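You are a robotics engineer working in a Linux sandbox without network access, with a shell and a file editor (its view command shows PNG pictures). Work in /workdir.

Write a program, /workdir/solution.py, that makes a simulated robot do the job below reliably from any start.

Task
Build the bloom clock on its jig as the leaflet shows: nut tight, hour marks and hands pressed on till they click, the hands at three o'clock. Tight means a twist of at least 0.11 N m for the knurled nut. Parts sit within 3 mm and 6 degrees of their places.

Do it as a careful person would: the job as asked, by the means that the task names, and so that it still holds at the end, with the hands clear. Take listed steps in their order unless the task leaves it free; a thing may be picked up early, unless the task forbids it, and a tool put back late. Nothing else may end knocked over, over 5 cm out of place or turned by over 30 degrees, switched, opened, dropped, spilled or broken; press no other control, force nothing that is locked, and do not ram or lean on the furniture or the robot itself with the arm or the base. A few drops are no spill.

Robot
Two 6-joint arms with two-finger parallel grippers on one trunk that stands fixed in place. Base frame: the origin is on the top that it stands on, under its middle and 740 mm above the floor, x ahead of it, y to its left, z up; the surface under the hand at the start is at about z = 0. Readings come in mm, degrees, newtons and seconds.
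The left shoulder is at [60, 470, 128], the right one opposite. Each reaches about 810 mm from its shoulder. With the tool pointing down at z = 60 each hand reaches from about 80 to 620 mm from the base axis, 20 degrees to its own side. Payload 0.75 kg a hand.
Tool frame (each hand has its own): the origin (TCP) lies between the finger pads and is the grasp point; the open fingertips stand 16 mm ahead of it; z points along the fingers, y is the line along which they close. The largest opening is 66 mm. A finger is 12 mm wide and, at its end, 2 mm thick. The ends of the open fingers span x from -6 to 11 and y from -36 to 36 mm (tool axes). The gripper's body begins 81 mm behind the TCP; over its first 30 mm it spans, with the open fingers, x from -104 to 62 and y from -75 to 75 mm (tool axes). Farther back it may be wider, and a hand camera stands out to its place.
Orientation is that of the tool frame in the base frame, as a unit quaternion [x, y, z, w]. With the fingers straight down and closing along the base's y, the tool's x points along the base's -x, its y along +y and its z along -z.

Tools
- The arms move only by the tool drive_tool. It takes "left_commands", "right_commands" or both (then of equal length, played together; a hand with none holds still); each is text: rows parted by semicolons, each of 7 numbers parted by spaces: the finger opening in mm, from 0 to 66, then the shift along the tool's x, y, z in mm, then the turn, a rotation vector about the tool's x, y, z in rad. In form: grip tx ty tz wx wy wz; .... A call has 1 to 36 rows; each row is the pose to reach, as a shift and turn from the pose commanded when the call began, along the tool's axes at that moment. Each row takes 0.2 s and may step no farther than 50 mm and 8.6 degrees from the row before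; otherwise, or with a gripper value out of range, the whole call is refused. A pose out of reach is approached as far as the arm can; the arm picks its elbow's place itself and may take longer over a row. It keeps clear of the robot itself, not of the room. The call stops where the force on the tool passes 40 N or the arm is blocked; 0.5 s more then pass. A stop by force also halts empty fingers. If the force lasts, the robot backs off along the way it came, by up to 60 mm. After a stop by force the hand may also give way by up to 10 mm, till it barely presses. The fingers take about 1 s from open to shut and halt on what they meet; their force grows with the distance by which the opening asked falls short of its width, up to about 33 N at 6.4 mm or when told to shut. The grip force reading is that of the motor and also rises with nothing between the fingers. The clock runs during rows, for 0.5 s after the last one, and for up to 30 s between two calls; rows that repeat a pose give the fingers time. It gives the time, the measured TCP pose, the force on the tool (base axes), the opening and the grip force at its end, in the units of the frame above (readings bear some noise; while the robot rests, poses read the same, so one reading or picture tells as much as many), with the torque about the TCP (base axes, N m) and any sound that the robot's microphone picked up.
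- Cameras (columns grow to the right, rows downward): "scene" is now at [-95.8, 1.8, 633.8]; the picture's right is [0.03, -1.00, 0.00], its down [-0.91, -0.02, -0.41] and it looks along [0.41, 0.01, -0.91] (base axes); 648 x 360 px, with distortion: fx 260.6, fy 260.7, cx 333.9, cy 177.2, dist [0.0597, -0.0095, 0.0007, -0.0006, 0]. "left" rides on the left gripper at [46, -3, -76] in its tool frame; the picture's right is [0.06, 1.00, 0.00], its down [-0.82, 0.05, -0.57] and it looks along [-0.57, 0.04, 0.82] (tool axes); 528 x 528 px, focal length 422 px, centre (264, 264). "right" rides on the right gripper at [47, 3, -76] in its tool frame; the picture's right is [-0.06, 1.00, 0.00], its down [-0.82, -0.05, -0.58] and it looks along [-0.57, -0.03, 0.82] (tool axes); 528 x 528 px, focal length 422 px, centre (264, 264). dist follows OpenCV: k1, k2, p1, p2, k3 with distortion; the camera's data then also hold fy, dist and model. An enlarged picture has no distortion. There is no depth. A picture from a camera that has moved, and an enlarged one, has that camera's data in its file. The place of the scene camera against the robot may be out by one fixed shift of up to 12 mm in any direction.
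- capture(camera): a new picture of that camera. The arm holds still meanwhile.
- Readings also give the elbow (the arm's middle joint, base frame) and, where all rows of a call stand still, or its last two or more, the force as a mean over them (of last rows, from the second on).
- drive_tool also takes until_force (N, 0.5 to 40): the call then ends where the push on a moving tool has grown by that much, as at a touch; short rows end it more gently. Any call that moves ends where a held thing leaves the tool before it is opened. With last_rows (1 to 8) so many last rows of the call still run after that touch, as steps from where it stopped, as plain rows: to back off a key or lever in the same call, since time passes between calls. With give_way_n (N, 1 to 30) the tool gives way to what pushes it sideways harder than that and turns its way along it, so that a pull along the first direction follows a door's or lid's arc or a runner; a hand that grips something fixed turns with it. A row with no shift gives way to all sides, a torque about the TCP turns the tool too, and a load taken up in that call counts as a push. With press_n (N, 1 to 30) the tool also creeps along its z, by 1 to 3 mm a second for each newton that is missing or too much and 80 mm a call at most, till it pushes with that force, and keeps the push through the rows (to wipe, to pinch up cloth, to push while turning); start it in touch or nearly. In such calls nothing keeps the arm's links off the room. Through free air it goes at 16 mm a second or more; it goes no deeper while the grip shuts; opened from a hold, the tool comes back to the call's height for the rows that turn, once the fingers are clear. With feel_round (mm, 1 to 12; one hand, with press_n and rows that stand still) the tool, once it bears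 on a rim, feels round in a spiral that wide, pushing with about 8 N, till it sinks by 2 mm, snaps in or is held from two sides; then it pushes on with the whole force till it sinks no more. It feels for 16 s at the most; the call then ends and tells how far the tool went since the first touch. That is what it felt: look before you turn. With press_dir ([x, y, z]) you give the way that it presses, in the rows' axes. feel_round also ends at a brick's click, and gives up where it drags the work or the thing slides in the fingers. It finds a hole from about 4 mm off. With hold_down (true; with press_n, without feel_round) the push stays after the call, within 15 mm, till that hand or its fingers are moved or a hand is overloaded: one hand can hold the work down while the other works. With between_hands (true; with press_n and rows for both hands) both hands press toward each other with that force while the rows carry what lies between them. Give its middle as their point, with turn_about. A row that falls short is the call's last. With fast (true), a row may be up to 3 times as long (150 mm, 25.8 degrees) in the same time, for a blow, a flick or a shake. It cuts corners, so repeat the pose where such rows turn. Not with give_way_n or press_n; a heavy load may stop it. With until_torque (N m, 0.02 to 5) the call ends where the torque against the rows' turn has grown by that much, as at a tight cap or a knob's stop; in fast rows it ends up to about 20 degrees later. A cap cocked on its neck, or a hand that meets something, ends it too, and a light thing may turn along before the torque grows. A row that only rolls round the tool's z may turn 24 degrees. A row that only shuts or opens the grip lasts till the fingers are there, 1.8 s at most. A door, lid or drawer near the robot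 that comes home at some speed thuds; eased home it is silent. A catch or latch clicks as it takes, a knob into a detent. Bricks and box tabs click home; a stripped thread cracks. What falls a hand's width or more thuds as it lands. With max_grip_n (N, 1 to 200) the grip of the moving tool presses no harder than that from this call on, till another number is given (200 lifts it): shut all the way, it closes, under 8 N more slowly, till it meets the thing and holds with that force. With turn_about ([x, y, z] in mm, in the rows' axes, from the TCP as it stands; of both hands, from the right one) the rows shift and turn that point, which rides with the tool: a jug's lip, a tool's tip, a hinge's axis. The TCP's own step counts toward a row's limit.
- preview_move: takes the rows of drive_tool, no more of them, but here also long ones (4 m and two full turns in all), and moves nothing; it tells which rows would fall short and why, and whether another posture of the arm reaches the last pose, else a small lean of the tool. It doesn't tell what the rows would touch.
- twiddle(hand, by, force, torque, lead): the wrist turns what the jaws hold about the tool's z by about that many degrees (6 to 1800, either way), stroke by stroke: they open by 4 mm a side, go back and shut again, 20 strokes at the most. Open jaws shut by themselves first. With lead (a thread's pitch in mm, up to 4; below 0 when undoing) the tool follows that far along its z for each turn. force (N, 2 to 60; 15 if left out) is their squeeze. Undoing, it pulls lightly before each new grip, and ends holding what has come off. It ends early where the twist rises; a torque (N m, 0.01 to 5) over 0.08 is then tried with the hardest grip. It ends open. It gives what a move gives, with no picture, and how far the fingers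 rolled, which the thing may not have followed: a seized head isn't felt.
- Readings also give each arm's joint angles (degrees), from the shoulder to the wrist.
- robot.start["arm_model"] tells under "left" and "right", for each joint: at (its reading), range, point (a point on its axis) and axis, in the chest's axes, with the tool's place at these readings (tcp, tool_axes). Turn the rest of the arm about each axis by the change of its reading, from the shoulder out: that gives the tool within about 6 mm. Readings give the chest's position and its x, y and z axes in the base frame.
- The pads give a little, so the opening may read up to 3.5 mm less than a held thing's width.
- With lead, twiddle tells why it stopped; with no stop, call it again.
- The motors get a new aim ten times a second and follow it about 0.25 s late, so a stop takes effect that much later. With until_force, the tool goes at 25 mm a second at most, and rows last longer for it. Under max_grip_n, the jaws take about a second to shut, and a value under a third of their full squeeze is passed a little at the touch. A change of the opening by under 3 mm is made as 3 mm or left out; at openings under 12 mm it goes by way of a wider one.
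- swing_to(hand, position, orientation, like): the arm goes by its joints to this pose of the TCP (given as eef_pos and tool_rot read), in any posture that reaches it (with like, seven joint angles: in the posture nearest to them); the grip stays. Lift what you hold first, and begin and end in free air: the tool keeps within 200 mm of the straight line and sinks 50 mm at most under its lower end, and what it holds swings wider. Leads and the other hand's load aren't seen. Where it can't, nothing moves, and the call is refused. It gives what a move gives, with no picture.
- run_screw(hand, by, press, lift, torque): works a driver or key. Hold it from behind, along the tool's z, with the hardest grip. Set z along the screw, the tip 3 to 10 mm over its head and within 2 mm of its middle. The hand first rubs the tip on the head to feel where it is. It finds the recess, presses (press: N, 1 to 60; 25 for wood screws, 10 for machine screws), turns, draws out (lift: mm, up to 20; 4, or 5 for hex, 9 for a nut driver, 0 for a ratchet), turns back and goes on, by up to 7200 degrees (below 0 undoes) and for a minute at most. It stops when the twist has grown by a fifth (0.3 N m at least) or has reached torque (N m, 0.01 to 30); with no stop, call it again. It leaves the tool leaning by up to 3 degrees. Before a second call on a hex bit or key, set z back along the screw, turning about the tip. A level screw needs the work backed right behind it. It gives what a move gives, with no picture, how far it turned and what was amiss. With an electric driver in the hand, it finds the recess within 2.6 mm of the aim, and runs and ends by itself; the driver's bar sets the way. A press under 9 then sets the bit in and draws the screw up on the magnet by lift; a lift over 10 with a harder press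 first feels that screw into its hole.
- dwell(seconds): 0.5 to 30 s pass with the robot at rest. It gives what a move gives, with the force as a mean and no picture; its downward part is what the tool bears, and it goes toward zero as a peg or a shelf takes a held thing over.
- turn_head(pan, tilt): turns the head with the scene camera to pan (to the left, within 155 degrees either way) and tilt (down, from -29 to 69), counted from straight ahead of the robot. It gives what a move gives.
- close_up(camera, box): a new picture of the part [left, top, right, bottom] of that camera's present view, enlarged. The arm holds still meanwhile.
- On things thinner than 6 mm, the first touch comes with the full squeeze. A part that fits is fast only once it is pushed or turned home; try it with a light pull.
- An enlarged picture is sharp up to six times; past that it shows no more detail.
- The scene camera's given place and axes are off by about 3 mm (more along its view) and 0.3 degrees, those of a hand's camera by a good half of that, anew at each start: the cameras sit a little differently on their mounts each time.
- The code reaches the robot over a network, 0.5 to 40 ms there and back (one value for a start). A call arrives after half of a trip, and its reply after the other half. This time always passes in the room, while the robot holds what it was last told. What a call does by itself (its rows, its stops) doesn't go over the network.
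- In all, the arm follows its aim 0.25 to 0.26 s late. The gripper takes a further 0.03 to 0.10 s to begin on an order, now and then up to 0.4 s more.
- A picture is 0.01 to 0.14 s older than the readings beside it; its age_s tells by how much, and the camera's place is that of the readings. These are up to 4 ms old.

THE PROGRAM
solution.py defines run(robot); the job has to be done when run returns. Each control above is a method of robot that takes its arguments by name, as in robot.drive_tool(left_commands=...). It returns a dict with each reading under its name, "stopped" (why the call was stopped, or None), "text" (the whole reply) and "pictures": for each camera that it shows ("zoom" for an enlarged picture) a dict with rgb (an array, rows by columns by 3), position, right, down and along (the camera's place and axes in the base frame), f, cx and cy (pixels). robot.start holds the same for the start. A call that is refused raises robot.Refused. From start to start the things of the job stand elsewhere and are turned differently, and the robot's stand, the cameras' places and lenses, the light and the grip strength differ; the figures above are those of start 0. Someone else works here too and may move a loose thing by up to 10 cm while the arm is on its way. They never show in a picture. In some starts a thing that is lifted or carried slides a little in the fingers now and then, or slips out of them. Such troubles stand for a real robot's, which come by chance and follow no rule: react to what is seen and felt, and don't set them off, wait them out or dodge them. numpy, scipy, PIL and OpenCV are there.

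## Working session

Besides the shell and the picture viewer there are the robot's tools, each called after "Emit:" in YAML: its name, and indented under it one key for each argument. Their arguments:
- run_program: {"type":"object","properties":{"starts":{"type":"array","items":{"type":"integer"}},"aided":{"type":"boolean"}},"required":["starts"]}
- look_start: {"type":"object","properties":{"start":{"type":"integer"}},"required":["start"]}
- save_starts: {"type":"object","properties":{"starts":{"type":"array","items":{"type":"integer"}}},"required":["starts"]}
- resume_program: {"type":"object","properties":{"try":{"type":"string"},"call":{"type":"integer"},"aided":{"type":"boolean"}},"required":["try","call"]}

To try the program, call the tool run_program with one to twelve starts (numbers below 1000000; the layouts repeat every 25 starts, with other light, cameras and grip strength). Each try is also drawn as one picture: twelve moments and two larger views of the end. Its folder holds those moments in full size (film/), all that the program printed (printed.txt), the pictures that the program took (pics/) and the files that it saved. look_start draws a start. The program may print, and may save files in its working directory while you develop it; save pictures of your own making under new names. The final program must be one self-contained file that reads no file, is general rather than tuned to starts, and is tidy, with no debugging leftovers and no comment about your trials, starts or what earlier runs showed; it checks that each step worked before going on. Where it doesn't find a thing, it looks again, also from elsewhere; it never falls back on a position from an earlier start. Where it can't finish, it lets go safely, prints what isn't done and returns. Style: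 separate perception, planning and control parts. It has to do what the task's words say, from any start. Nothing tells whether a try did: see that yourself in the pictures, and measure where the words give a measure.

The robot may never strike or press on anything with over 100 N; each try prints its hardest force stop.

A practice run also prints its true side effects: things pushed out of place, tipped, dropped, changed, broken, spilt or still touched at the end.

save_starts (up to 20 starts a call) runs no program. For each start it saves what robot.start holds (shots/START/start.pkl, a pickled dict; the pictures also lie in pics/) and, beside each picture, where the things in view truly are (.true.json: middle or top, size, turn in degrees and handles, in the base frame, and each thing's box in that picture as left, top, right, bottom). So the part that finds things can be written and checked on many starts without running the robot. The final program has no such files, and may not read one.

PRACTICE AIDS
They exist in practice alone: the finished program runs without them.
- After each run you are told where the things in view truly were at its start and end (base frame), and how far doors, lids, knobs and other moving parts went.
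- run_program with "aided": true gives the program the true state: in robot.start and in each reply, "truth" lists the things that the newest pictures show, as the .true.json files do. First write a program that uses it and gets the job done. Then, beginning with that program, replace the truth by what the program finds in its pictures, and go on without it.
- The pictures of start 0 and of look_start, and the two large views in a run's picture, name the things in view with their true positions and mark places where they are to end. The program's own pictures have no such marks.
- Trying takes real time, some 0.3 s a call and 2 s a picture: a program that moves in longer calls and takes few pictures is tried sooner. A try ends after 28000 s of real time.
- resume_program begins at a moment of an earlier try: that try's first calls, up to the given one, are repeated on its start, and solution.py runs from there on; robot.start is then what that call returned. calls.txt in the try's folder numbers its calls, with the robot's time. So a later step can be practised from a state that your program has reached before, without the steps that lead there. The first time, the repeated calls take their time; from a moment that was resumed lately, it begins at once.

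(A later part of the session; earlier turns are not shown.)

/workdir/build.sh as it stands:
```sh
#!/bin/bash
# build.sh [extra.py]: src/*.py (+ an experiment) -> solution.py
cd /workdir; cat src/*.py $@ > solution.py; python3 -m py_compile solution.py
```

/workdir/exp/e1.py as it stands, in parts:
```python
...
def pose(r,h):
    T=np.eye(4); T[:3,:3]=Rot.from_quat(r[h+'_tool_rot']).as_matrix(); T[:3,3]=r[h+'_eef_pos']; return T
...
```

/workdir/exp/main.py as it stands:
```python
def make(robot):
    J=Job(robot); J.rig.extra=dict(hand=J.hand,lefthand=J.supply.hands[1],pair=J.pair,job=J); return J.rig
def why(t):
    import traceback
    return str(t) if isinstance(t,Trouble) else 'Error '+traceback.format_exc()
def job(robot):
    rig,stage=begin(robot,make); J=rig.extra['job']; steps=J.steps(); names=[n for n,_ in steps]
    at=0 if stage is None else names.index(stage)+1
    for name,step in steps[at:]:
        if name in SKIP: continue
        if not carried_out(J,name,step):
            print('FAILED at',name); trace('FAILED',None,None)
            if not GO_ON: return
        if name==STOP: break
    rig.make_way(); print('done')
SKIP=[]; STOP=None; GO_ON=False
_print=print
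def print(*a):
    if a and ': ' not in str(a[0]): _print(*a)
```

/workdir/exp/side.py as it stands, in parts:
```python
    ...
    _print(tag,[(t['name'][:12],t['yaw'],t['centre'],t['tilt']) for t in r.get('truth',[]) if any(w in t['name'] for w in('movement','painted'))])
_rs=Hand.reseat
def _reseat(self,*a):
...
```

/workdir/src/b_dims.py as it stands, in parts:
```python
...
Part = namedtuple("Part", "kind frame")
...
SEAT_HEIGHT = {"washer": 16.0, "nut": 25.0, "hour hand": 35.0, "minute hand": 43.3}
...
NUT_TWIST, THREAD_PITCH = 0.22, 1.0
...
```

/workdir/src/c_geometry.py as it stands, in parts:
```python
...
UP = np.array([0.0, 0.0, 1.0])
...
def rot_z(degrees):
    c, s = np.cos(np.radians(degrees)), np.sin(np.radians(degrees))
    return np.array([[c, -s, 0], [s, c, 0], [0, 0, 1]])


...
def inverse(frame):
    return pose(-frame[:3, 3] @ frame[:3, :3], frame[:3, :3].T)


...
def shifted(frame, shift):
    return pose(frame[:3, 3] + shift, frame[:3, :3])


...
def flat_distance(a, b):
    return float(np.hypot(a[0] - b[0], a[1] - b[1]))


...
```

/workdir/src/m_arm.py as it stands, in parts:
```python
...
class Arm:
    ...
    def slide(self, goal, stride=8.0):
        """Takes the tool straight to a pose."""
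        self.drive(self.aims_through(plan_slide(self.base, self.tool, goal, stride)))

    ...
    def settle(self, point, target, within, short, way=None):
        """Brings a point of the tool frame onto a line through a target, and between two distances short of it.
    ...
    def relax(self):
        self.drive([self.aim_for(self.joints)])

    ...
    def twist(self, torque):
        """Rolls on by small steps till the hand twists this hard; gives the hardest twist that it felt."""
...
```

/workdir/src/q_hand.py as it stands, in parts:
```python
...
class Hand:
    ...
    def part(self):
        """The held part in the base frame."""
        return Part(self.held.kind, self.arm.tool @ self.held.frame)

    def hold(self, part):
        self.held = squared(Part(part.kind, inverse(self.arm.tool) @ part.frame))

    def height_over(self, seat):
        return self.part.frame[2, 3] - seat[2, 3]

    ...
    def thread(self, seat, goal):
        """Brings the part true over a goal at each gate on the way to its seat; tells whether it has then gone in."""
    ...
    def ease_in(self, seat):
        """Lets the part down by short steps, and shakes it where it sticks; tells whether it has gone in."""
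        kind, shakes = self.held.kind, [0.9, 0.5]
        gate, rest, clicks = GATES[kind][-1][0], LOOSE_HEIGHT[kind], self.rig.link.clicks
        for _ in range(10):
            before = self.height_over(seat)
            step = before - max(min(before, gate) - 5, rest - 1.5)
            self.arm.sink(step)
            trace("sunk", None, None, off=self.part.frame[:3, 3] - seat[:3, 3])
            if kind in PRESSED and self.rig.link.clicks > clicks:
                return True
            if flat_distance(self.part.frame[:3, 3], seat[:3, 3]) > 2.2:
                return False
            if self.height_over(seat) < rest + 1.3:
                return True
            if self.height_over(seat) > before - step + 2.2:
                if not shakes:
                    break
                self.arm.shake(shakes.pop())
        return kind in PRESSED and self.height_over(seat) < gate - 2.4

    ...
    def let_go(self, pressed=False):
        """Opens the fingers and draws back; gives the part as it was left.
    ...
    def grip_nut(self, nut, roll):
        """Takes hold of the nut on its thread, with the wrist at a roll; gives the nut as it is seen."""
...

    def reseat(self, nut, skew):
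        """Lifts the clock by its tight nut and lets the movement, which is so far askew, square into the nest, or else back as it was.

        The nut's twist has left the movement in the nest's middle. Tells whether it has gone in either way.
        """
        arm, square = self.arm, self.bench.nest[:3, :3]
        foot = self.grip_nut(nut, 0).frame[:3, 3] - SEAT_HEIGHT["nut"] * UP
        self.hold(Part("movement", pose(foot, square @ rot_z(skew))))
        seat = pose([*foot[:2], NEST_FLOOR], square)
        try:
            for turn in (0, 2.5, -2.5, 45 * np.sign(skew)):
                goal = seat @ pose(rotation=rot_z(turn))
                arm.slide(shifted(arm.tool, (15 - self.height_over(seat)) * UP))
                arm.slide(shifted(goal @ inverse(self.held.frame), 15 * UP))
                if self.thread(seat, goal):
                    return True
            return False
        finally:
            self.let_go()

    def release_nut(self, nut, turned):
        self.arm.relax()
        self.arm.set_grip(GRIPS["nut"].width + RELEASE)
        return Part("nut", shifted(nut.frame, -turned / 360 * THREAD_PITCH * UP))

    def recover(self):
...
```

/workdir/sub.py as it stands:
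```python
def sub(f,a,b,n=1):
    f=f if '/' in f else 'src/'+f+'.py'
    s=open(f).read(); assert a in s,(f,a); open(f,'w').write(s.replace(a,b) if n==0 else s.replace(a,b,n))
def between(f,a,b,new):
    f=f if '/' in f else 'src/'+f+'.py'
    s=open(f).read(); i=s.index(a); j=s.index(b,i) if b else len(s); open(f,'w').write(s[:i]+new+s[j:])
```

```bash
cd /workdir; cp tmp/final_073.py solution.py; for s in 8 6 2 5 13 9; do echo "=== $s"; grep " left movement\| side " runs/080_start$s/trace.txt | cut -c1-150; awk '/reseat/{p=1} p{print} /square yaw|TROUBLE/{p=0}' runs/080_start$s/trace.txt | grep -v twist | cut -c1-90; done
```

```text
=== 8
 11 t=142 left movement [302.97 -63.27  40.  ] tilt 0.0 [(0.93, 'mo', 0)] d=[-0.13 -1.03  0.  ] [0.   0.   0.23]
112 t=561 side share=0.87 v=[15.75 44.75 25.77 19.27]
156 t=639 side share=0.92 v=[16.52 46.08 25.46 19.93]
164 t=683 side share=0.85 v=[14.5  44.6  85.77 62.97]
185 t=801 side share=0.89 v=[13.26 44.17 75.94 72.2 ]
157 t=649 reseat skew=36.0
158 t=650 nut nut [303.08 -62.2   64.72] tilt 0.9 [(0.92, 'nu', 1), (0.95, 'nu', 1), (0.95
159 t=653 settle ok=1.0 secs=1.1 miss=[-0.1   0.08 -0.65]
160 t=665 settle ok=1.0 secs=4.7 miss=[-0.    0.06 -1.  ]
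161 t=667 sunk off=[-0.44 -0.57  2.42]
162 t=668 sunk off=[-0.27 -0.29 -0.08]
163 t=676 square yaw=-40.01 z=65.15
=== 6
 11 t=167 left movement [ 357.33 -108.38   40.  ] tilt 0.0 [(0.84, 'mo', 0)] d=[-0.64 -0.7   0.  ] [0.   0.   0.32]
 62 t=455 side share=0.85 v=[14.94 42.42 18.45 17.84]
 83 t=517 side share=0.87 v=[17.64 47.03 25.52 19.49]
101 t=604 side share=0.87 v=[17.58 45.43 17.17 22.87]
145 t=678 side share=0.89 v=[16.34 43.84 22.85 16.87]
162 t=779 side share=0.84 v=[12.89 41.22 64.04 76.7 ]
184 t=896 side share=0.86 v=[10.6  38.8  71.57 52.01]
 84 t=526 reseat skew=36.0
 85 t=527 nut nut [ 358.06 -107.65   65.18] tilt 0.2 [(0.88, 'nu', 0), (0.89, 'nu', 0), (0
 86 t=531 settle ok=1.0 secs=2.3 miss=[ 0.08  0.1  -0.49]
 87 t=540 settle ok=1.0 secs=1.1 miss=[-0.35 -0.3  -3.99]
 88 t=541 sunk off=[-2.08 -1.04  2.69]
 89 t=550 settle ok=1.0 secs=3.6 miss=[-0.26 -0.28 -0.8 ]
 90 t=551 sunk off=[0.11 0.48 7.25]
 91 t=557 sunk off=[-0.17  0.78  7.08]
 92 t=562 sunk off=[-0.16  0.89  7.  ]
 93 t=567 settle ok=1.0 secs=0.0 miss=[-0.52 -0.38 -1.98]
 94 t=569 sunk off=[-0.21  0.02  6.66]
 95 t=574 sunk off=[0.   0.41 6.57]
 96 t=580 sunk off=[-0.61 -0.17  6.47]
 97 t=588 settle ok=1.0 secs=1.1 miss=[-0.31 -0.39 -3.21]
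 98 t=589 sunk off=[-0.6  -1.33  1.84]
 99 t=591 sunk off=[-1.05 -1.3  -0.11]
100 t=598 square yaw=45.92 z=65.28
146 t=687 reseat skew=36.0
147 t=688 nut nut [ 357.57 -107.92   65.92] tilt 0.9 [(0.88, 'nu', 0), (0.88, 'nu', 1), (0
148 t=694 settle ok=1.0 secs=3.4 miss=[-0.46  0.09  0.18]
149 t=708 settle ok=1.0 secs=6.8 miss=[-0.21 -0.65 -2.8 ]
150 t=710 sunk off=[-0.33  1.34  9.37]
151 t=715 sunk off=[-0.61  1.42  7.95]
152 t=720 sunk off=[-0.51  1.52  7.96]
153 t=732 settle ok=1.0 secs=6.8 miss=[-0.27 -0.56 -2.88]
154 t=734 sunk off=[0.9  0.26 9.71]
155 t=739 sunk off=[1.   0.36 9.71]
156 t=745 sunk off=[1.42 1.06 9.75]
157 t=754 settle ok=1.0 secs=3.4 miss=[ 0.09 -0.38 -1.03]
158 t=755 sunk off=[-0.36  0.88  8.87]
159 t=761 sunk off=[-1.13  0.99  7.44]
160 t=766 sunk off=[-0.91  0.33  0.67]
161 t=773 square yaw=-3.02 z=65.35
=== 2
 11 t=161 left movement [311.69 -63.13  40.  ] tilt 0.0 [(0.87, 'mo', 0)] d=[-1.16 -0.83  0.  ] [0.   0.   0.21]
 92 t=547 side share=0.89 v=[18.64 47.92 23.99 19.52]
153 t=647 side share=0.9 v=[16.33 48.82 27.73 18.71]
161 t=689 side share=0.86 v=[16.16 45.77 94.62 53.48]
182 t=801 side share=0.88 v=[ 16.57  46.51 108.33  54.84]
154 t=657 reseat skew=36.0
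155 t=658 nut nut [312.93 -61.63  65.23] tilt 0.0 [(0.81, 'nu', 1), (0.83, 'nu', 0), (0.83
156 t=662 settle ok=1.0 secs=2.3 miss=[ 0.32 -0.19  0.57]
157 t=671 settle ok=1.0 secs=1.1 miss=[ 0.17 -0.13 -1.2 ]
158 t=673 sunk off=[-1.48 -1.4   2.43]
159 t=674 sunk off=[-0.8  -1.07  1.14]
160 t=683 square yaw=-46.08 z=65.42
=== 5
 10 t=160 left movement [309.98 -61.49  40.  ] tilt 0.0 [(0.99, 'mo', 0)] d=[-1.08 -0.84  0.  ] [0.   0.   0.36]
 68 t=439 side share=0.88 v=[16.67 44.71 21.67 19.11]
 86 t=502 side share=0.9 v=[13.22 42.72 19.95 16.97]
151 t=789 side share=0.88 v=[17.   44.64 20.36 23.59]
170 t=838 side share=0.9 v=[19.37 49.22 24.76 22.01]
238 t=1045 side share=0.88 v=[14.77 44.92 27.64 16.89]
255 t=1087 side share=0.89 v=[18.06 50.38 28.92 19.96]
263 t=1130 side share=0.87 v=[13.95 41.26 68.64 75.49]
 87 t=513 reseat skew=36.0
 88 t=514 nut nut [311.64 -59.25  65.12] tilt 0.3 [(0.91, 'nu', 0), (0.92, 'nu', 0), (0.91
 89 t=517 settle ok=1.0 secs=1.1 miss=[-0.08  0.02 -0.28]
 90 t=526 settle ok=1.0 secs=2.2 miss=[-0.37 -0.2  -0.82]
 91 t=528 sunk off=[0.47 0.39 8.42]
 92 t=534 sunk off=[ 0.56 -0.11  7.91]
 93 t=539 sunk off=[ 0.1  -0.95  6.9 ]
 94 t=546 settle ok=1.0 secs=2.2 miss=[-0.33  0.04 -1.8 ]
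 95 t=548 sunk off=[0.58 0.05 7.7 ]
 96 t=553 sunk off=[ 0.91 -0.06  7.6 ]
 97 t=559 sunk off=[ 1.15 -0.37  7.49]
 98 t=568 settle ok=1.0 secs=4.5 miss=[-0.47 -0.38 -2.53]
 99 t=570 sunk off=[ 1.14 -1.05  7.73]
100 t=575 sunk off=[ 1.66 -1.34  7.63]
101 t=580 sunk off=[ 1.52 -1.96  6.72]
102 t=595 settle ok=1.0 secs=7.8 miss=[-0.36 -0.54 -1.42]
103 t=596 sunk off=[-0.26 -0.26  6.61]
104 t=602 sunk off=[-0.03 -0.21  6.5 ]
105 t=607 sunk off=[ 0.13 -0.66  6.4 ]
106 t=618 nut nut [311.57 -58.69  71.18] tilt 2.1 [(0.94, 'nu', 2), (0.94, 'nu', 2), (0.94
107 t=622 settle ok=1.0 secs=2.2 miss=[-0.42 -0.19 -0.2 ]
108 t=626 met h=6.17
109 t=630 nut nut [312.89 -58.36  71.77] tilt 3.9 [(0.92, 'nu', 4), (0.92, 'nu', 4), (0.92
110 t=630 settle ok=1.0 secs=0.0 miss=[-0.04 -0.24  0.58]
111 t=634 met h=6.71
112 t=637 nut nut [312.25 -58.55  72.08] tilt 4.7 [(0.92, 'nu', 5), (0.92, 'nu', 5), (0.92
113 t=641 settle ok=1.0 secs=3.4 miss=[-0.09 -0.07  0.58]
114 t=644 met h=7.07
115 t=648 nut nut [312.57 -58.42  72.14] tilt 4.7 [(0.91, 'nu', 5), (0.89, 'nu', 5), (0.89
116 t=650 settle ok=1.0 secs=2.3 miss=[-0.2   0.14  0.23]
117 t=654 met h=7.07
118 t=658 nut nut [312.54 -58.84  72.04] tilt 4.6 [(0.91, 'nu', 5), (0.91, 'nu', 5), (0.89
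119 t=659 settle ok=1.0 secs=1.2 miss=[-0.18  0.17  0.25]
120 t=663 met h=6.97
121 t=666 nut nut [312.48 -58.3   72.36] tilt 4.8 [(0.89, 'nu', 5), (0.89, 'nu', 5), (0.89
122 t=671 settle ok=1.0 secs=4.6 miss=[ 0.44 -0.17 -0.33]
123 t=675 met h=7.29
124 t=679 nut nut [312.57 -58.35  72.09] tilt 4.3 [(0.89, 'nu', 4), (0.89, 'nu', 4), (0.91
125 t=682 settle ok=1.0 secs=3.5 miss=[-0.2  -0.32 -0.4 ]
126 t=686 met h=7.03
127 t=690 nut nut [312.45 -58.25  72.25] tilt 4.8 [(0.92, 'nu', 5), (0.92, 'nu', 5), (0.91
128 t=695 settle ok=1.0 secs=4.5 miss=[-0.18  0.28 -0.34]
129 t=699 met h=7.18
130 t=703 nut nut [312.8  -58.07  71.97] tilt 4.7 [(0.91, 'nu', 5), (0.91, 'nu', 5), (0.92
131 t=705 settle ok=1.0 secs=2.3 miss=[ 0.14  0.25 -0.32]
132 t=709 met h=6.9
133 t=713 nut nut [313.04 -57.78  72.15] tilt 4.6 [(0.91, 'nu', 5), (0.91, 'nu', 5), (0.91
134 t=713 settle ok=1.0 secs=0.0 miss=[-0.32  0.24 -0.04]
135 t=718 met h=7.05
136 t=722 nut nut [312.59 -58.62  71.81] tilt 4.9 [(0.88, 'nu', 5), (0.88, 'nu', 5), (0.89
137 t=723 settle ok=1.0 secs=1.2 miss=[-0.31 -0.   -0.06]
138 t=727 met h=6.73
139 t=731 nut nut [311.87 -58.72  71.25] tilt 4.9 [(0.91, 'nu', 5), (0.91, 'nu', 5), (0.91
140 t=734 settle ok=1.0 secs=2.3 miss=[-0.14 -0.45 -0.63]
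141 t=738 met h=6.1
142 t=743 nut nut [311.85 -58.46  71.15] tilt 5.0 [(0.95, 'nu', 5), (0.94, 'nu', 5), (0.94
143 t=750 settle ok=1.0 secs=6.7 miss=[-0.23 -0.06 -0.34]
144 t=755 met h=5.95
145 t=759 nut nut [311.55 -59.43  71.42] tilt 5.1 [(0.97, 'nu', 5), (0.95, 'nu', 5), (0.97
146 t=760 settle ok=1.0 secs=1.2 miss=[-0.    0.07 -0.59]
147 t=768 set back off=[-0.39  0.08 -2.02]
148 t=768 met h=6.14
149 t=772 TROUBLE why=the nut does not come down
171 t=848 reseat skew=36.0
172 t=849 nut nut [311.76 -58.83  64.67] tilt 1.7 [(0.92, 'nu', 1), (0.94, 'nu', 2), (0.91
173 t=852 settle ok=1.0 secs=1.1 miss=[ 0.11  0.45 -0.11]
174 t=865 settle ok=1.0 secs=5.6 miss=[-0.45 -0.43 -2.56]
175 t=867 sunk off=[0.43 0.01 8.55]
176 t=872 sunk off=[0.83 0.11 8.05]
177 t=878 sunk off=[ 0.42 -0.8   6.84]
178 t=884 settle ok=1.0 secs=1.2 miss=[-0.05  0.01 -0.95]
179 t=885 sunk off=[ 0.78 -0.24  7.55]
180 t=891 sunk off=[ 1.15 -0.35  7.54]
181 t=896 sunk off=[ 1.07 -0.37  7.33]
182 t=904 settle ok=1.0 secs=3.3 miss=[-0.17  0.01 -0.97]
183 t=906 sunk off=[ 0.84 -1.74  6.67]
184 t=911 sunk off=[ 0.87 -1.84  6.57]
185 t=917 sunk off=[ 0.7  -2.15  6.46]
186 t=934 settle ok=1.0 secs=10.8 miss=[-0.19 -0.16 -1.07]
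187 t=936 sunk off=[-0.16 -0.01  6.26]
188 t=941 sunk off=[-0.08 -0.33  6.16]
189 t=946 sunk off=[-0.28 -1.2   6.46]
190 t=957 nut nut [311.08 -59.66  70.9 ] tilt 4.1 [(0.95, 'nu', 4), (0.95, 'nu', 4), (0.95
191 t=962 settle ok=1.0 secs=3.3 miss=[-0.14  0.16 -0.39]
192 t=968 set back off=[-0.1  -0.22 -2.81]
193 t=968 met h=5.83
194 t=971 nut nut [311.46 -60.81  65.33] tilt 1.5 [(0.95, 'nu', 2), (0.95, 'nu', 1), (0.95
195 t=979 settle ok=1.0 secs=8.1 miss=[ 0.31 -0.14 -0.95]
196 t=984 met h=0.21
237 t=1039 square yaw=36.8 z=64.81
256 t=1097 reseat skew=36.0
257 t=1098 nut nut [311.43 -60.76  64.92] tilt 0.7 [(0.86, 'nu', 0), (0.89, 'nu', 0), (0.9
258 t=1101 settle ok=1.0 secs=1.1 miss=[-0.37 -0.1   0.42]
259 t=1112 settle ok=1.0 secs=3.4 miss=[-0.45 -0.3  -2.12]
260 t=1114 sunk off=[-0.93 -0.48  2.49]
261 t=1115 sunk off=[-1.05 -1.04 -0.52]
262 t=1123 square yaw=2.22 z=64.96
=== 13
 11 t=168 left movement [355.06 -62.12  40.  ] tilt 0.0 [(0.93, 'mo', 0)] d=[-0.52 -0.44  0.  ] [0.   0.   0.14]
 98 t=539 side share=0.9 v=[23.97 49.81 31.66 23.29]
126 t=594 side share=0.88 v=[24.26 51.44 32.9  24.75]
134 t=648 side share=0.91 v=[15.85 43.47 79.73 93.49]
155 t=769 side share=0.9 v=[17.43 46.68 97.83 85.78]
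127 t=604 reseat skew=36.0
128 t=605 nut nut [355.75 -61.65  65.22] tilt 0.4 [(0.84, 'nu', 0), (0.83, 'nu', 0), (0.83
129 t=615 settle ok=1.0 secs=8.0 miss=[-0.07  0.39  0.32]
130 t=630 settle ok=1.0 secs=8.0 miss=[-0.13 -0.18 -2.23]
131 t=632 sunk off=[-1.18 -0.64  3.78]
132 t=634 sunk off=[-0.96 -0.54 -0.  ]
133 t=642 square yaw=-37.72 z=65.16
=== 9
 11 t=172 left movement [314.72 -58.23  40.  ] tilt 0.0 [(0.97, 'mo', 0)] d=[ 0.32 -0.46  0.  ] [ 0.    0.   -0.23]
 88 t=561 side share=0.92 v=[16.64 47.94 24.94 18.07]
106 t=607 side share=0.9 v=[17.12 46.94 29.07 18.16]
114 t=656 side share=0.89 v=[17.53 46.46 73.43 70.12]
138 t=776 side share=0.84 v=[13.72 39.98 63.33 53.8 ]
107 t=618 reseat skew=36.0
108 t=619 nut nut [314.59 -58.17  65.29] tilt 0.4 [(0.94, 'nu', 0), (0.92, 'nu', 1), (0.94
109 t=628 settle ok=1.0 secs=6.8 miss=[0.02 0.13 0.39]
110 t=638 settle ok=1.0 secs=3.5 miss=[ 0.09  0.01 -1.61]
111 t=640 sunk off=[-1.14 -0.66  2.43]
112 t=642 sunk off=[-0.89 -0.99  0.22]
113 t=650 square yaw=-44.39 z=65.23
```

```bash
cd /workdir; cat > tmp/ed.py <<'EOF'
from sub import *
between('q_hand','    def reseat(self','    def release_nut','''    def reseat(self, nut, skew):
        """Lifts the clock by its tight nut and lets the askew movement square into the nest, or else back as it was.

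        It is first twisted against the brackets in their middle, where its skew is known. Tells whether it has gone in either way.
        """
        arm, seat = self.arm, self.bench.nest
        self.hold(Part("movement", pose(self.grip_nut(nut, 0).frame[:3, 3] - SEAT_HEIGHT["nut"] * UP)))
        try:
            arm.slide(shifted(arm.tool, seat[:3, 3] + 3 * UP - self.part.frame[:3, 3]))
            with suppress(Trouble):
                arm.settle(self.held.frame[:3, 3], seat[:3, 3], 0.4, (-5, -1), UP)
            arm.twist(NUT_TWIST / 2)
            arm.relax()
            self.hold(Part("movement", pose(self.part.frame[:3, 3], seat[:3, :3] @ rot_z(skew))))
            for turn in (0, 2.5, -2.5, 45 * np.sign(skew)):
                goal = seat @ pose(rotation=rot_z(turn))
                arm.slide(shifted(arm.tool, (15 - self.height_over(seat)) * UP))
                arm.slide(shifted(goal @ inverse(self.held.frame), 15 * UP))
                if self.thread(seat, goal):
                    return True
            return False
        finally:
            self.let_go()

''')
sub('q_hand','''            if flat_distance(self.part.frame[:3, 3], seat[:3, 3]) > 2.2:''','''            if flat_distance(self.part.frame[:3, 3], seat[:3, 3]) > (3.5 if kind == "movement" else 2.2):''')
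EOF
PYTHONPATH=. python3 tmp/ed.py; sed -i 's/^_rs=Hand.reseat/_tw=Arm.relax\ndef _relax(self):\n    _tw(self)\n    J=_R[0].extra["job"]\n    if J.hand.held is not None and J.hand.held.kind=="movement" and len(J.bench.fitted)>1: truth(J.rig,"twisted")\nArm.relax=_relax\n_rs=Hand.reseat/' exp/side.py;  ./build.sh exp/trace.py exp/main.py exp/side.py; grep -n "def settle" -A14 src/m_arm.py | tail -9
```

```text
131-        for attempt in range(18):
132-            here = apply(self.tool, point)
133-            rates = self.rates(here)
134-            line = unit(rates[1] if way is None else way)
135-            along = (target - here) @ line - middle
136-            aside = target - here - (along + middle) * line
137-            ease = 1 + max(0, attempt - 5) / 10
138-            along *= abs(along) > slack * ease
139-            if np.linalg.norm(aside) < within * ease and not along:
```

Emit:
run_program:
  starts: [5,6,14,17,20,21]
  aided: true

```text
start 5: the program ran to its end; ended at 598 s after 461 calls; force stops 0; side effects: none; picture: runs/081_start5/film.png
truly, at the start (base frame, mm): clock movement middle [207.0, -222.0, 25.0], turned 57.0 degrees; rubber washer middle [353.0, -357.0, 23.0], turned -90.0 degrees; painted clock face middle [336.0, 132.0, 48.0], turned -79.0 degrees; knurled nut middle [216.0, -328.0, 5.0], turned -103.0 degrees; large hour mark middle [390.0, -183.0, 8.0], turned 37.0 degrees; small hour mark middle [317.0, -211.0, 14.0], turned -90.0 degrees; small hour mark middle [240.0, -150.0, 7.0], turned 120.0 degrees; large hour mark middle [389.0, -247.0, 14.0], turned -90.0 degrees; small hour mark middle [167.0, -307.0, 7.0], turned 114.0 degrees; small hour mark middle [317.0, -319.0, 14.0], turned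 -90.0 degrees; large hour mark middle [440.0, -235.0, 7.0], turned -5.0 degrees; small hour mark middle [425.0, -80.0, 7.0], turned -168.0 degrees; small hour mark middle [162.0, -136.0, 7.0], turned 15.0 degrees; large hour mark middle [437.0, -327.0, 7.0], turned -46.0 degrees; small hour mark middle [353.0, -283.0, 14.0], turned -90.0 degrees; small hour mark middle [353.0, -319.0, 14.0], turned -90.0 degrees
truly, at the end (base frame, mm): clock movement middle [308.0, -60.0, 65.0], turned -1.0 degrees; painted clock face middle [309.0, -59.0, 62.0], turned -92.0 degrees; knurled nut middle [308.0, -60.0, 69.0], turned -141.0 degrees; large hour mark middle [390.0, -183.0, 8.0], turned 37.0 degrees; small hour mark middle [317.0, -211.0, 14.0], turned -90.0 degrees; small hour mark middle [240.0, -150.0, 7.0], turned 120.0 degrees; large hour mark middle [389.0, -247.0, 14.0], turned -90.0 degrees; small hour mark middle [167.0, -307.0, 7.0], turned 114.0 degrees; small hour mark middle [317.0, -319.0, 14.0], turned -90.0 degrees; large hour mark middle [440.0, -235.0, 7.0], turned -5.0 degrees; small hour mark middle [162.0, -136.0, 7.0], turned 15.0 degrees; large hour mark middle [437.0, -327.0, 7.0], turned -46.0 degrees; small hour mark middle [353.0, -283.0, 14.0], turned -90.0 degrees; hour hand middle [18.0, -290.0, 4.0], turned -149.0 degrees; minute hand middle [293.0, -467.0, 4.0], turned 100.0 degrees; face rest middle [336.0, 132.0, 23.0], turned -79.0 degrees
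before [('clock moveme', 37.0, [308.0, -60.0, 65.0], 0), ('painted cloc', -54.0, [308.0, -59.0, 62.0], 0)]
twisted [('clock moveme', 35.0, [308.0, -60.0, 67.0], 0), ('painted cloc', -56.0, [308.0, -59.0, 64.0], 0)]
after [('clock moveme', -1.0, [308.0, -60.0, 65.0], 0), ('painted cloc', -92.0, [309.0, -59.0, 62.0], 0)]
done
end [('clock moveme', -1.0, [308.0, -60.0, 65.0], 0), ('painted cloc', -92.0, [309.0, -59.0, 62.0], 0)]

start 6: the program ran to its end; ended at 624 s after 425 calls; force stops 0; side effects: none; picture: runs/081_start6/film.png
truly, at the start (base frame, mm): clock movement middle [183.0, -356.0, 25.0], turned -70.0 degrees; rubber washer middle [403.0, -407.0, 23.0], turned -90.0 degrees; painted clock face middle [403.0, 158.0, 48.0], turned -77.0 degrees; knurled nut middle [240.0, -239.0, 5.0], turned -91.0 degrees; large hour mark middle [503.0, -145.0, 7.0], turned 57.0 degrees; small hour mark middle [253.0, -192.0, 7.0], turned 171.0 degrees; small hour mark middle [309.0, -236.0, 7.0], turned -80.0 degrees; large hour mark middle [439.0, -297.0, 14.0], turned -90.0 degrees; small hour mark middle [335.0, -316.0, 6.0], turned 91.0 degrees; small hour mark middle [367.0, -369.0, 14.0], turned -90.0 degrees; large hour mark middle [512.0, -289.0, 7.0], turned -76.0 degrees; small hour mark middle [437.0, -260.0, 14.0], turned -164.0 degrees; large hour mark middle [544.0, -376.0, 7.0], turned 50.0 degrees; small hour mark middle [403.0, -333.0, 14.0], turned -90.0 degrees; small hour mark middle [403.0, -369.0, 14.0], turned -90.0 degrees; hour hand middle [291.0, -336.0, 4.0], turned -170.0 degrees
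truly, at the end (base frame, mm): clock movement middle [358.0, -110.0, 65.0], turned -180.0 degrees; painted clock face middle [359.0, -110.0, 62.0], turned -91.0 degrees; knurled nut middle [358.0, -110.0, 69.0], turned -158.0 degrees; large hour mark middle [503.0, -145.0, 7.0], turned 57.0 degrees; small hour mark middle [253.0, -192.0, 7.0], turned 171.0 degrees; large hour mark middle [439.0, -297.0, 14.0], turned -90.0 degrees; large hour mark middle [512.0, -289.0, 7.0], turned -76.0 degrees; large hour mark middle [544.0, -376.0, 7.0], turned 50.0 degrees; hour hand middle [291.0, -336.0, 4.0], turned -170.0 degrees; minute hand middle [232.0, -464.0, 4.0], turned -68.0 degrees; pin holder middle [403.0, -333.0, 13.0], turned -90.0 degrees; face rest middle [403.0, 158.0, 23.0], turned -77.0 degrees; oak frame strip middle [358.0, 361.0, 11.0], turned -1.0 degrees; oak frame strip middle [362.0, 413.0, 11.0], turned -179.0 degrees; leaflet middle [665.0, -74.0, 133.0], turned -85.0 degrees; oak frame strip middle [362.0, 309.0, 11.0], turned 180.0 degrees
before [('clock moveme', -144.0, [358.0, -110.0, 65.0], 0), ('painted cloc', -56.0, [358.0, -110.0, 62.0], 0)]
twisted [('clock moveme', -145.0, [358.0, -110.0, 67.0], 1), ('painted cloc', -56.0, [358.0, -110.0, 64.0], 1)]
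after [('clock moveme', -180.0, [358.0, -110.0, 65.0], 0), ('painted cloc', -91.0, [359.0, -110.0, 62.0], 0)]
done
end [('clock moveme', -180.0, [358.0, -110.0, 65.0], 0), ('painted cloc', -91.0, [359.0, -110.0, 62.0], 0)]

start 14: the program ran to its end; ended at 557 s after 441 calls; force stops 0; side effects: none; picture: runs/081_start14/film.png
truly, at the start (base frame, mm): clock movement middle [159.0, -157.0, 25.0], turned -178.0 degrees; rubber washer middle [403.0, -357.0, 23.0], turned -90.0 degrees; painted clock face middle [314.0, 135.0, 48.0], turned -55.0 degrees; knurled nut middle [150.0, -249.0, 5.0], turned -77.0 degrees; large hour mark middle [477.0, -224.0, 7.0], turned -157.0 degrees; large hour mark middle [439.0, -247.0, 14.0], turned -90.0 degrees; small hour mark middle [256.0, -352.0, 7.0], turned -82.0 degrees; small hour mark middle [356.0, -428.0, 7.0], turned -12.0 degrees; large hour mark middle [439.0, -283.0, 14.0], turned -90.0 degrees; large hour mark middle [524.0, -244.0, 7.0], turned -88.0 degrees; hour hand middle [204.0, -322.0, 4.0], turned 102.0 degrees; minute hand middle [250.0, -433.0, 4.0], turned -44.0 degrees; oak frame strip middle [362.0, 463.0, 11.0], turned -179.0 degrees; oak frame strip middle [358.0, 515.0, 11.0], turned 0.0 degrees; oak frame strip middle [358.0, 411.0, 11.0], turned -1.0 degrees; oak frame strip middle [362.0, 359.0, 11.0], turned 180.0 degrees
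truly, at the end (base frame, mm): clock movement middle [362.0, -54.0, 70.0], turned 141.0 degrees; painted clock face middle [363.0, -54.0, 68.0], turned -90.0 degrees; knurled nut middle [361.0, -56.0, 80.0], turned -88.0 degrees; large hour mark middle [477.0, -224.0, 7.0], turned -157.0 degrees; large hour mark middle [439.0, -247.0, 14.0], turned -90.0 degrees; large hour mark middle [439.0, -283.0, 14.0], turned -90.0 degrees; large hour mark middle [524.0, -244.0, 7.0], turned -88.0 degrees; hour hand middle [204.0, -322.0, 4.0], turned 102.0 degrees; minute hand middle [250.0, -433.0, 4.0], turned -44.0 degrees; face rest middle [314.0, 135.0, 23.0], turned -55.0 degrees; pin holder middle [403.0, -283.0, 13.0], turned -90.0 degrees; leaflet middle [589.0, 41.0, 133.0], turned -86.0 degrees; oak frame strip middle [362.0, 359.0, 11.0], turned 180.0 degrees; oak frame strip middle [358.0, 411.0, 11.0], turned -1.0 degrees; oak frame strip middle [362.0, 463.0, 11.0], turned -179.0 degrees; oak frame strip middle [358.0, 515.0, 11.0], turned 0.0 degrees
FAILED at nut
end [('clock moveme', 141.0, [362.0, -54.0, 70.0], 11), ('painted cloc', -90.0, [363.0, -54.0, 68.0], 5)]

start 17: the program ran to its end; ended at 980 s after 685 calls; force stops 0; side effects: none; picture: runs/081_start17/film.png
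truly, at the start (base frame, mm): clock movement middle [431.0, 17.0, 25.0], turned 81.0 degrees; rubber washer middle [353.0, -357.0, 23.0], turned -90.0 degrees; painted clock face middle [210.0, 151.0, 48.0], turned -62.0 degrees; knurled nut middle [207.0, -170.0, 5.0], turned 68.0 degrees; large hour mark middle [482.0, -80.0, 7.0], turned -9.0 degrees; small hour mark middle [182.0, -59.0, 7.0], turned -130.0 degrees; large hour mark middle [389.0, -247.0, 14.0], turned -90.0 degrees; small hour mark middle [212.0, -295.0, 7.0], turned 171.0 degrees; small hour mark middle [317.0, -319.0, 14.0], turned -90.0 degrees; large hour mark middle [472.0, -305.0, 7.0], turned -132.0 degrees; small hour mark middle [447.0, -237.0, 7.0], turned -121.0 degrees; large hour mark middle [474.0, -379.0, 7.0], turned -180.0 degrees; small hour mark middle [353.0, -283.0, 14.0], turned -90.0 degrees; small hour mark middle [441.0, -342.0, 7.0], turned 151.0 degrees; hour hand middle [114.0, -302.0, 4.0], turned -86.0 degrees; minute hand middle [228.0, -416.0, 4.0], turned -41.0 degrees
truly, at the end (base frame, mm): clock movement middle [308.0, -60.0, 65.0], turned -1.0 degrees; painted clock face middle [308.0, -60.0, 62.0], turned -91.0 degrees; knurled nut middle [308.0, -60.0, 69.0], turned 17.0 degrees; small hour mark middle [182.0, -59.0, 7.0], turned -130.0 degrees; large hour mark middle [389.0, -247.0, 14.0], turned -90.0 degrees; large hour mark middle [472.0, -305.0, 7.0], turned -132.0 degrees; large hour mark middle [474.0, -379.0, 7.0], turned -180.0 degrees; hour hand middle [114.0, -302.0, 4.0], turned -86.0 degrees; minute hand middle [228.0, -416.0, 4.0], turned -41.0 degrees; pin holder middle [353.0, -283.0, 13.0], turned -90.0 degrees; face rest middle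 [210.0, 151.0, 23.0], turned -62.0 degrees; oak frame strip middle [312.0, 359.0, 11.0], turned 180.0 degrees; oak frame strip middle [308.0, 411.0, 11.0], turned -1.0 degrees; oak frame strip middle [312.0, 463.0, 11.0], turned -179.0 degrees; leaflet middle [623.0, -130.0, 133.0], turned -93.0 degrees; oak frame strip middle [308.0, 515.0, 11.0], turned 0.0 degrees
before [('clock moveme', 37.0, [308.0, -60.0, 65.0], 0), ('painted cloc', -96.0, [308.0, -59.0, 62.0], 0)]
twisted [('clock moveme', 35.0, [308.0, -60.0, 66.0], 1), ('painted cloc', -97.0, [308.0, -60.0, 63.0], 1)]
after [('clock moveme', 0.0, [308.0, -60.0, 65.0], 0), ('painted cloc', -133.0, [308.0, -60.0, 62.0], 0)]
done
end [('clock moveme', -1.0, [308.0, -60.0, 65.0], 0), ('painted cloc', -91.0, [308.0, -60.0, 62.0], 0)]

start 20: the program ran to its end; ended at 798 s after 567 calls; force stops 0; side effects: none; picture: runs/081_start20/film.png
truly, at the start (base frame, mm): clock movement middle [160.0, -237.0, 25.0], turned -79.0 degrees; rubber washer middle [403.0, -357.0, 23.0], turned -90.0 degrees; painted clock face middle [311.0, 179.0, 48.0], turned -93.0 degrees; knurled nut middle [206.0, -152.0, 5.0], turned -165.0 degrees; large hour mark middle [480.0, -101.0, 7.0], turned 16.0 degrees; small hour mark middle [294.0, -201.0, 7.0], turned 175.0 degrees; large hour mark middle [439.0, -247.0, 14.0], turned -90.0 degrees; small hour mark middle [367.0, -283.0, 14.0], turned -90.0 degrees; small hour mark middle [367.0, -319.0, 14.0], turned -90.0 degrees; large hour mark middle [546.0, -295.0, 7.0], turned 48.0 degrees; large hour mark middle [500.0, -309.0, 7.0], turned 19.0 degrees; small hour mark middle [403.0, -283.0, 14.0], turned -90.0 degrees; hour hand middle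 [179.0, -328.0, 4.0], turned -21.0 degrees; minute hand middle [402.0, -453.0, 4.0], turned 174.0 degrees; oak frame strip middle [362.0, 463.0, 11.0], turned -179.0 degrees; oak frame strip middle [358.0, 515.0, 11.0], turned 0.0 degrees
truly, at the end (base frame, mm): clock movement middle [358.0, -60.0, 65.0], turned -91.0 degrees; painted clock face middle [357.0, -60.0, 62.0], turned -91.0 degrees; knurled nut middle [358.0, -60.0, 69.0], turned 127.0 degrees; large hour mark middle [439.0, -247.0, 14.0], turned -90.0 degrees; large hour mark middle [546.0, -295.0, 7.0], turned 48.0 degrees; large hour mark middle [500.0, -309.0, 7.0], turned 19.0 degrees; hour hand middle [179.0, -328.0, 4.0], turned -21.0 degrees; minute hand middle [402.0, -453.0, 4.0], turned 174.0 degrees; pin holder middle [403.0, -283.0, 13.0], turned -90.0 degrees; face rest middle [311.0, 179.0, 23.0], turned -93.0 degrees; oak frame strip middle [362.0, 359.0, 11.0], turned 180.0 degrees; leaflet middle [662.0, -25.0, 133.0], turned -84.0 degrees; oak frame strip middle [358.0, 411.0, 11.0], turned -1.0 degrees; oak frame strip middle [362.0, 463.0, 11.0], turned -179.0 degrees; oak frame strip middle [358.0, 515.0, 11.0], turned 0.0 degrees; black mounting board middle [368.0, 690.0, 18.0], turned -90.0 degrees
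before [('clock moveme', -55.0, [358.0, -60.0, 65.0], 0), ('painted cloc', -97.0, [357.0, -60.0, 62.0], 0)]
twisted [('clock moveme', -55.0, [358.0, -60.0, 67.0], 0), ('painted cloc', -97.0, [358.0, -60.0, 64.0], 0)]
after [('clock moveme', -90.0, [358.0, -60.0, 65.0], 0), ('painted cloc', -133.0, [357.0, -60.0, 62.0], 0)]
done
end [('clock moveme', -91.0, [358.0, -60.0, 65.0], 0), ('painted cloc', -91.0, [357.0, -60.0, 62.0], 0)]

start 21: the program ran to its end; ended at 683 s after 458 calls; force stops 0; side effects: none; picture: runs/081_start21/film.png
truly, at the start (base frame, mm): clock movement middle [120.0, -124.0, 25.0], turned 122.0 degrees; rubber washer middle [353.0, -357.0, 23.0], turned -90.0 degrees; painted clock face middle [292.0, 134.0, 48.0], turned -90.0 degrees; knurled nut middle [122.0, -241.0, 5.0], turned 144.0 degrees; large hour mark middle [417.0, -198.0, 8.0], turned -1.0 degrees; small hour mark middle [317.0, -211.0, 14.0], turned -90.0 degrees; small hour mark middle [277.0, -280.0, 7.0], turned 43.0 degrees; large hour mark middle [261.0, -216.0, 7.0], turned 20.0 degrees; small hour mark middle [238.0, -369.0, 7.0], turned -99.0 degrees; small hour mark middle [317.0, -319.0, 14.0], turned -90.0 degrees; large hour mark middle [417.0, -144.0, 7.0], turned 117.0 degrees; large hour mark middle [389.0, -319.0, 14.0], turned -90.0 degrees; hour hand middle [224.0, -317.0, 4.0], turned -146.0 degrees; minute hand middle [317.0, -502.0, 4.0], turned 76.0 degrees; oak frame strip middle [312.0, 463.0, 11.0], turned -179.0 degrees; oak frame strip middle [308.0, 515.0, 11.0], turned 0.0 degrees
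truly, at the end (base frame, mm): clock movement middle [308.0, -60.0, 65.0], turned 89.0 degrees; painted clock face middle [308.0, -60.0, 62.0], turned -92.0 degrees; knurled nut middle [308.0, -60.0, 69.0], turned 78.0 degrees; large hour mark middle [261.0, -216.0, 7.0], turned 20.0 degrees; large hour mark middle [389.0, -319.0, 14.0], turned -90.0 degrees; hour hand middle [224.0, -317.0, 4.0], turned -146.0 degrees; minute hand middle [317.0, -502.0, 4.0], turned 76.0 degrees; face rest middle [292.0, 134.0, 23.0], turned -90.0 degrees; pin holder middle [353.0, -283.0, 13.0], turned -90.0 degrees; oak frame strip middle [312.0, 359.0, 11.0], turned -180.0 degrees; oak frame strip middle [308.0, 411.0, 11.0], turned -1.0 degrees; leaflet middle [580.0, 68.0, 133.0], turned -80.0 degrees; oak frame strip middle [312.0, 463.0, 11.0], turned -179.0 degrees; oak frame strip middle [308.0, 515.0, 11.0], turned 0.0 degrees; black mounting board middle [318.0, 690.0, 18.0], turned -90.0 degrees
before [('clock moveme', 126.0, [308.0, -60.0, 65.0], 0), ('painted cloc', -68.0, [308.0, -59.0, 62.0], 0)]
twisted [('clock moveme', 125.0, [308.0, -60.0, 67.0], 0), ('painted cloc', -69.0, [308.0, -60.0, 64.0], 0)]
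after [('clock moveme', 89.0, [308.0, -60.0, 65.0], 0), ('painted cloc', -105.0, [308.0, -60.0, 62.0], 0)]
done
end [('clock moveme', 89.0, [308.0, -60.0, 65.0], 0), ('painted cloc', -92.0, [308.0, -60.0, 62.0], 0)]
```

```bash
cd /workdir; cp tmp/final_073.py solution.py; cut -c1-190 runs/081_start14/trace.txt | head -75
```

```text
  0 t=138 jig d=[-0.1  -0.01  0.13] share=0.94
== checkpoint finding the kit call 84 t=138.8
  1 t=142 survey n=[8. 4. 1. 1. 1. 1. 1.] board=[ 400.6  -283.26    0.1 ]
  2 t=147 examine movement [ 156.42 -157.41    0.  ] tilt 0.0 [(0.98, 'mo', 0), (0.98, 'mo', 0), (0.98, 'mo', 0), (0.98, 'mo', 0), ('free', 0.98, 0.98, (-0.2))] d=[-2.2   0.25  0.  ] [ 0.   
  3 t=152 hover movement [ 156.62 -157.47    0.  ] tilt 0.0 [(0.99, 'mo', 0)] d=[ 0.2  -0.06  0.  ] [0.   0.   0.12] lean=10.17 pitch=10.0
  4 t=156 settle ok=1.0 secs=2.3 miss=[ 0.29 -0.07 -0.27]
  5 t=158 gripped opening=6.5 off=[-0.23  0.36 -0.24]
  6 t=160 held movement [ 155.95 -157.9    27.47] tilt 0.6 [0.83, 0.83, 0.83] d=[-0.19 -0.12  0.1 ] [-0.36  0.02 -0.16]
  7 t=170 held movement [360.73 -48.25  61.06] tilt 0.2 [0.89, 0.89, 0.89] d=[ 0.05  0.09 -0.14] [0.33 0.01 0.04]
  8 t=174 settle ok=1.0 secs=2.3 miss=[-0.39 -0.03 -1.48]
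  9 t=176 sunk off=[0.16 0.19 4.59]
 10 t=177 sunk off=[0.57 0.43 0.  ]
 11 t=181 left movement [355.14 -60.4   40.  ] tilt 0.0 [(0.87, 'mo', 0)] d=[0.26 0.03 0.  ] [0.  0.  0.1]
== checkpoint movement call 123 t=182.1
 12 t=186 survey n=[8. 4. 1. 1. 1. 1. 0.] board=[ 400.6  -283.26    0.11]
 13 t=190 examine washer [ 400.6  -357.43   21.  ] tilt 0.0 [(1.0, 'wa', 0), ('free', 1.0, 1.0, (-0.8))] d=[ 0.31 -0.11  0.  ] [0. 0. 0.]
 14 t=192 hover washer [ 400.33 -357.47   21.  ] tilt 0.0 [(1.0, 'wa', 0)] d=[-0.27 -0.04  0.  ] [0. 0. 0.] lean=9.92 pitch=10.0
 15 t=196 settle ok=1.0 secs=1.1 miss=[ 0.22 -0.28 -0.22]
 16 t=198 gripped opening=24.9 off=[-0.4  -0.34 -0.26]
 17 t=200 held washer [ 399.77 -357.55   47.7 ] tilt 0.6 [1.0, 1.0, 1.0] d=[-0.24  0.19 -0.59] [ 0.12  0.74 -0.  ]
 18 t=205 held washer [362.33 -49.87 104.37] tilt 0.2 [1.0, 1.0, 1.0] d=[-0.03 -0.03  0.02] [ 0.07 -0.02  0.  ]
 19 t=205 shaft movement [355.34 -60.51  40.  ] tilt 0.0 [1.0, 1.0, 1.0] d=[ 0.19 -0.11  0.  ] [0. 0. 0.] share=0.98
 20 t=208 settle ok=1.0 secs=1.1 miss=[-0.84 -0.17 -2.  ]
 21 t=211 settle ok=1.0 secs=1.1 miss=[-0.19 -0.28 -3.8 ]
 22 t=213 sunk off=[-0.6  -0.31 13.72]
 23 t=214 sunk off=[-1.24 -0.86  8.84]
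 24 t=216 sunk off=[-1.64 -1.11  3.96]
 25 t=218 sunk off=[-1.72 -1.37 -0.42]
 26 t=222 left washer [353.36 -62.1   56.  ] tilt 0.0 [(0.93, 'wa', 0)] d=[-1.98 -1.59  0.  ] [0. 0. 0.]
 27 t=222 TROUBLE why=the washer does not lie in its place
 28 t=228 survey n=[8. 4. 1. 1. 1. 1. 0.] board=[ 400.52 -283.28    0.03]
 29 t=233 examine washer [353.51 -61.94  56.  ] tilt 0.0 [(0.94, 'wa', 0), ('free', 0.94, 0.94, (0.3))] d=[3.87 0.77 0.  ] [0. 0. 0.]
 30 t=234 hover washer [353.52 -62.08  56.  ] tilt 0.0 [(0.92, 'wa', 0)] d=[ 0.01 -0.13  0.  ] [0. 0. 0.] lean=9.81 pitch=10.0
 31 t=238 settle ok=1.0 secs=1.1 miss=[0.3  0.09 0.08]
 32 t=240 gripped opening=24.9 off=[ 0.19  0.63 -0.35]
 33 t=242 held washer [353.17 -61.68  83.97] tilt 1.3 [1.0, 1.0, 1.0] d=[ 0.24  0.65 -0.42] [ 0.28  0.69 -0.  ]
 34 t=245 held washer [362.34 -48.87 103.61] tilt 0.2 [1.0, 1.0, 1.0] d=[ 0.06  0.08 -0.13] [ 0.07 -0.2   0.  ]
 35 t=245 shaft movement [353.63 -61.18  40.  ] tilt 0.0 [1.0, 1.0, 1.0] d=[-1.71 -0.67  0.  ] [0. 0. 0.] share=0.98
 36 t=247 settle ok=1.0 secs=0.0 miss=[-0.84 -0.32 -2.84]
 37 t=251 settle ok=1.0 secs=2.3 miss=[-0.09 -0.62 -3.24]
 38 t=252 sunk off=[-0.47 -0.13 14.65]
 39 t=254 sunk off=[-0.91 -0.43  8.96]
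 40 t=256 sunk off=[-1.   -0.68  3.67]
 41 t=257 sunk off=[-1.08 -0.88 -0.02]
 42 t=262 left washer [352.8  -61.66  56.  ] tilt 0.0 [(0.94, 'wa', 0)] d=[-0.83 -0.48  0.  ] [0. 0. 0.]
== checkpoint washer call 207 t=262.6
 43 t=267 survey n=[8. 4. 0. 1. 1. 1. 0.] board=[ 400.58 -283.29    0.1 ]
 44 t=267 shaft movement [352.98 -61.27  40.  ] tilt 0.0 [(0.94, 'wa', 0)] d=[-0.64 -0.09  0.  ] [0. 0. 0.] share=0.87
 45 t=278 face off=[-0.01 -0.04 -0.  ] turn=[ 0.01 -0.   -0.  ] z=51.06
 46 t=292 face off=[0.83 0.03 0.04] turn=[-0.95 -1.05  0.12] z=125.04
 47 t=294 face off=[ 0.23 -0.23  0.29] turn=[-0.37  0.49 -0.12] z=97.29
 48 t=296 face off=[-0.37  0.05 -0.87] turn=[-0.   -0.17 -0.06] z=81.63
 49 t=305 face off=[0.44 0.64 1.87] turn=[-0.01  0.06  0.32] z=65.37
== checkpoint face call 246 t=306.5
 50 t=315 survey n=[8. 4. 0. 1. 1. 1. 0.] board=[ 400.56 -283.31    0.09]
 51 t=323 examine nut [ 147.69 -249.62    0.  ] tilt 0.0 [(1.0, 'nu', 0), (0.5, 'nu', 180), ('free', 1.0, 1.0, (0.3))] d=[ 0.34 -0.2   0.  ] [0. 0. 0.]
 52 t=327 hover nut [ 147.85 -249.53    0.  ] tilt 0.0 [(0.97, 'nu', 0)] d=[0.16 0.1  0.  ] [0. 0. 0.] lean=0.08 pitch=0.0
 53 t=336 settle ok=1.0 secs=6.8 miss=[-0.17  0.04 -0.76]
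 54 t=337 gripped opening=20.9 off=[-0.12 -0.24 -0.85]
 55 t=339 held nut [ 148.73 -250.44   28.5 ] tilt 0.3 [0.95, 0.95, 0.95] d=[ 0.05 -0.35  0.43] [ 0.24  0.21 -0.  ]
 56 t=343 held nut [364.03 -46.95 104.68] tilt 0.5 [0.94, 0.94, 0.94] d=[ 0.11  0.08 -0.15] [-0.26 -0.4   0.  ]
 57 t=343 shaft movement [353.53 -61.29  40.  ] tilt 0.0 [0.94, 0.94, 0.94] d=[-0.09 -0.1   0.  ] [0. 0. 0.] share=0.93
 58 t=345 settle ok=1.0 secs=0.0 miss=[-0.4  -0.59 -3.31]
 59 t=352 settle ok=1.0 secs=4.5 miss=[-0.3  -0.11 -5.63]
 60 t=354 sunk off=[ 0.86 -1.34  4.68]
 61 t=358 left NONE nut [353.53 -61.29  71.1 ] [(0.0, 'nu', 0)]
 62 t=358 TROUBLE why=the nut does not lie in its place
 63 t=363 survey n=[8. 4. 0. 0. 1. 1. 0.] board=[ 400.57 -283.31    0.08]
 64 t=363 survey n=[8. 4. 0. 0. 1. 1. 0.] board=[ 400.57 -283.3     0.08]
 65 t=370 search at=[ 150. -200.] n=0.0
 66 t=376 search at=[ 330. -200.] n=0.0
 67 t=384 search at=[ 480. -200.] n=1.0
 68 t=389 examine NONE nut [348.86 -98.33  65.  ] [(0.66, 'nu', 0), (0.0, 'nu', 180), ('free', 0.66, 0.62, (-1.8))]
 69 t=392 examine NONE nut [348.86 -98.33  65.  ] [(0.64, 'nu', 180), (0.0, 'nu', 0), ('free', 0.64, 0.64, (0.7))]
 70 t=396 search at=[ 150. -380.] n=0.0
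```

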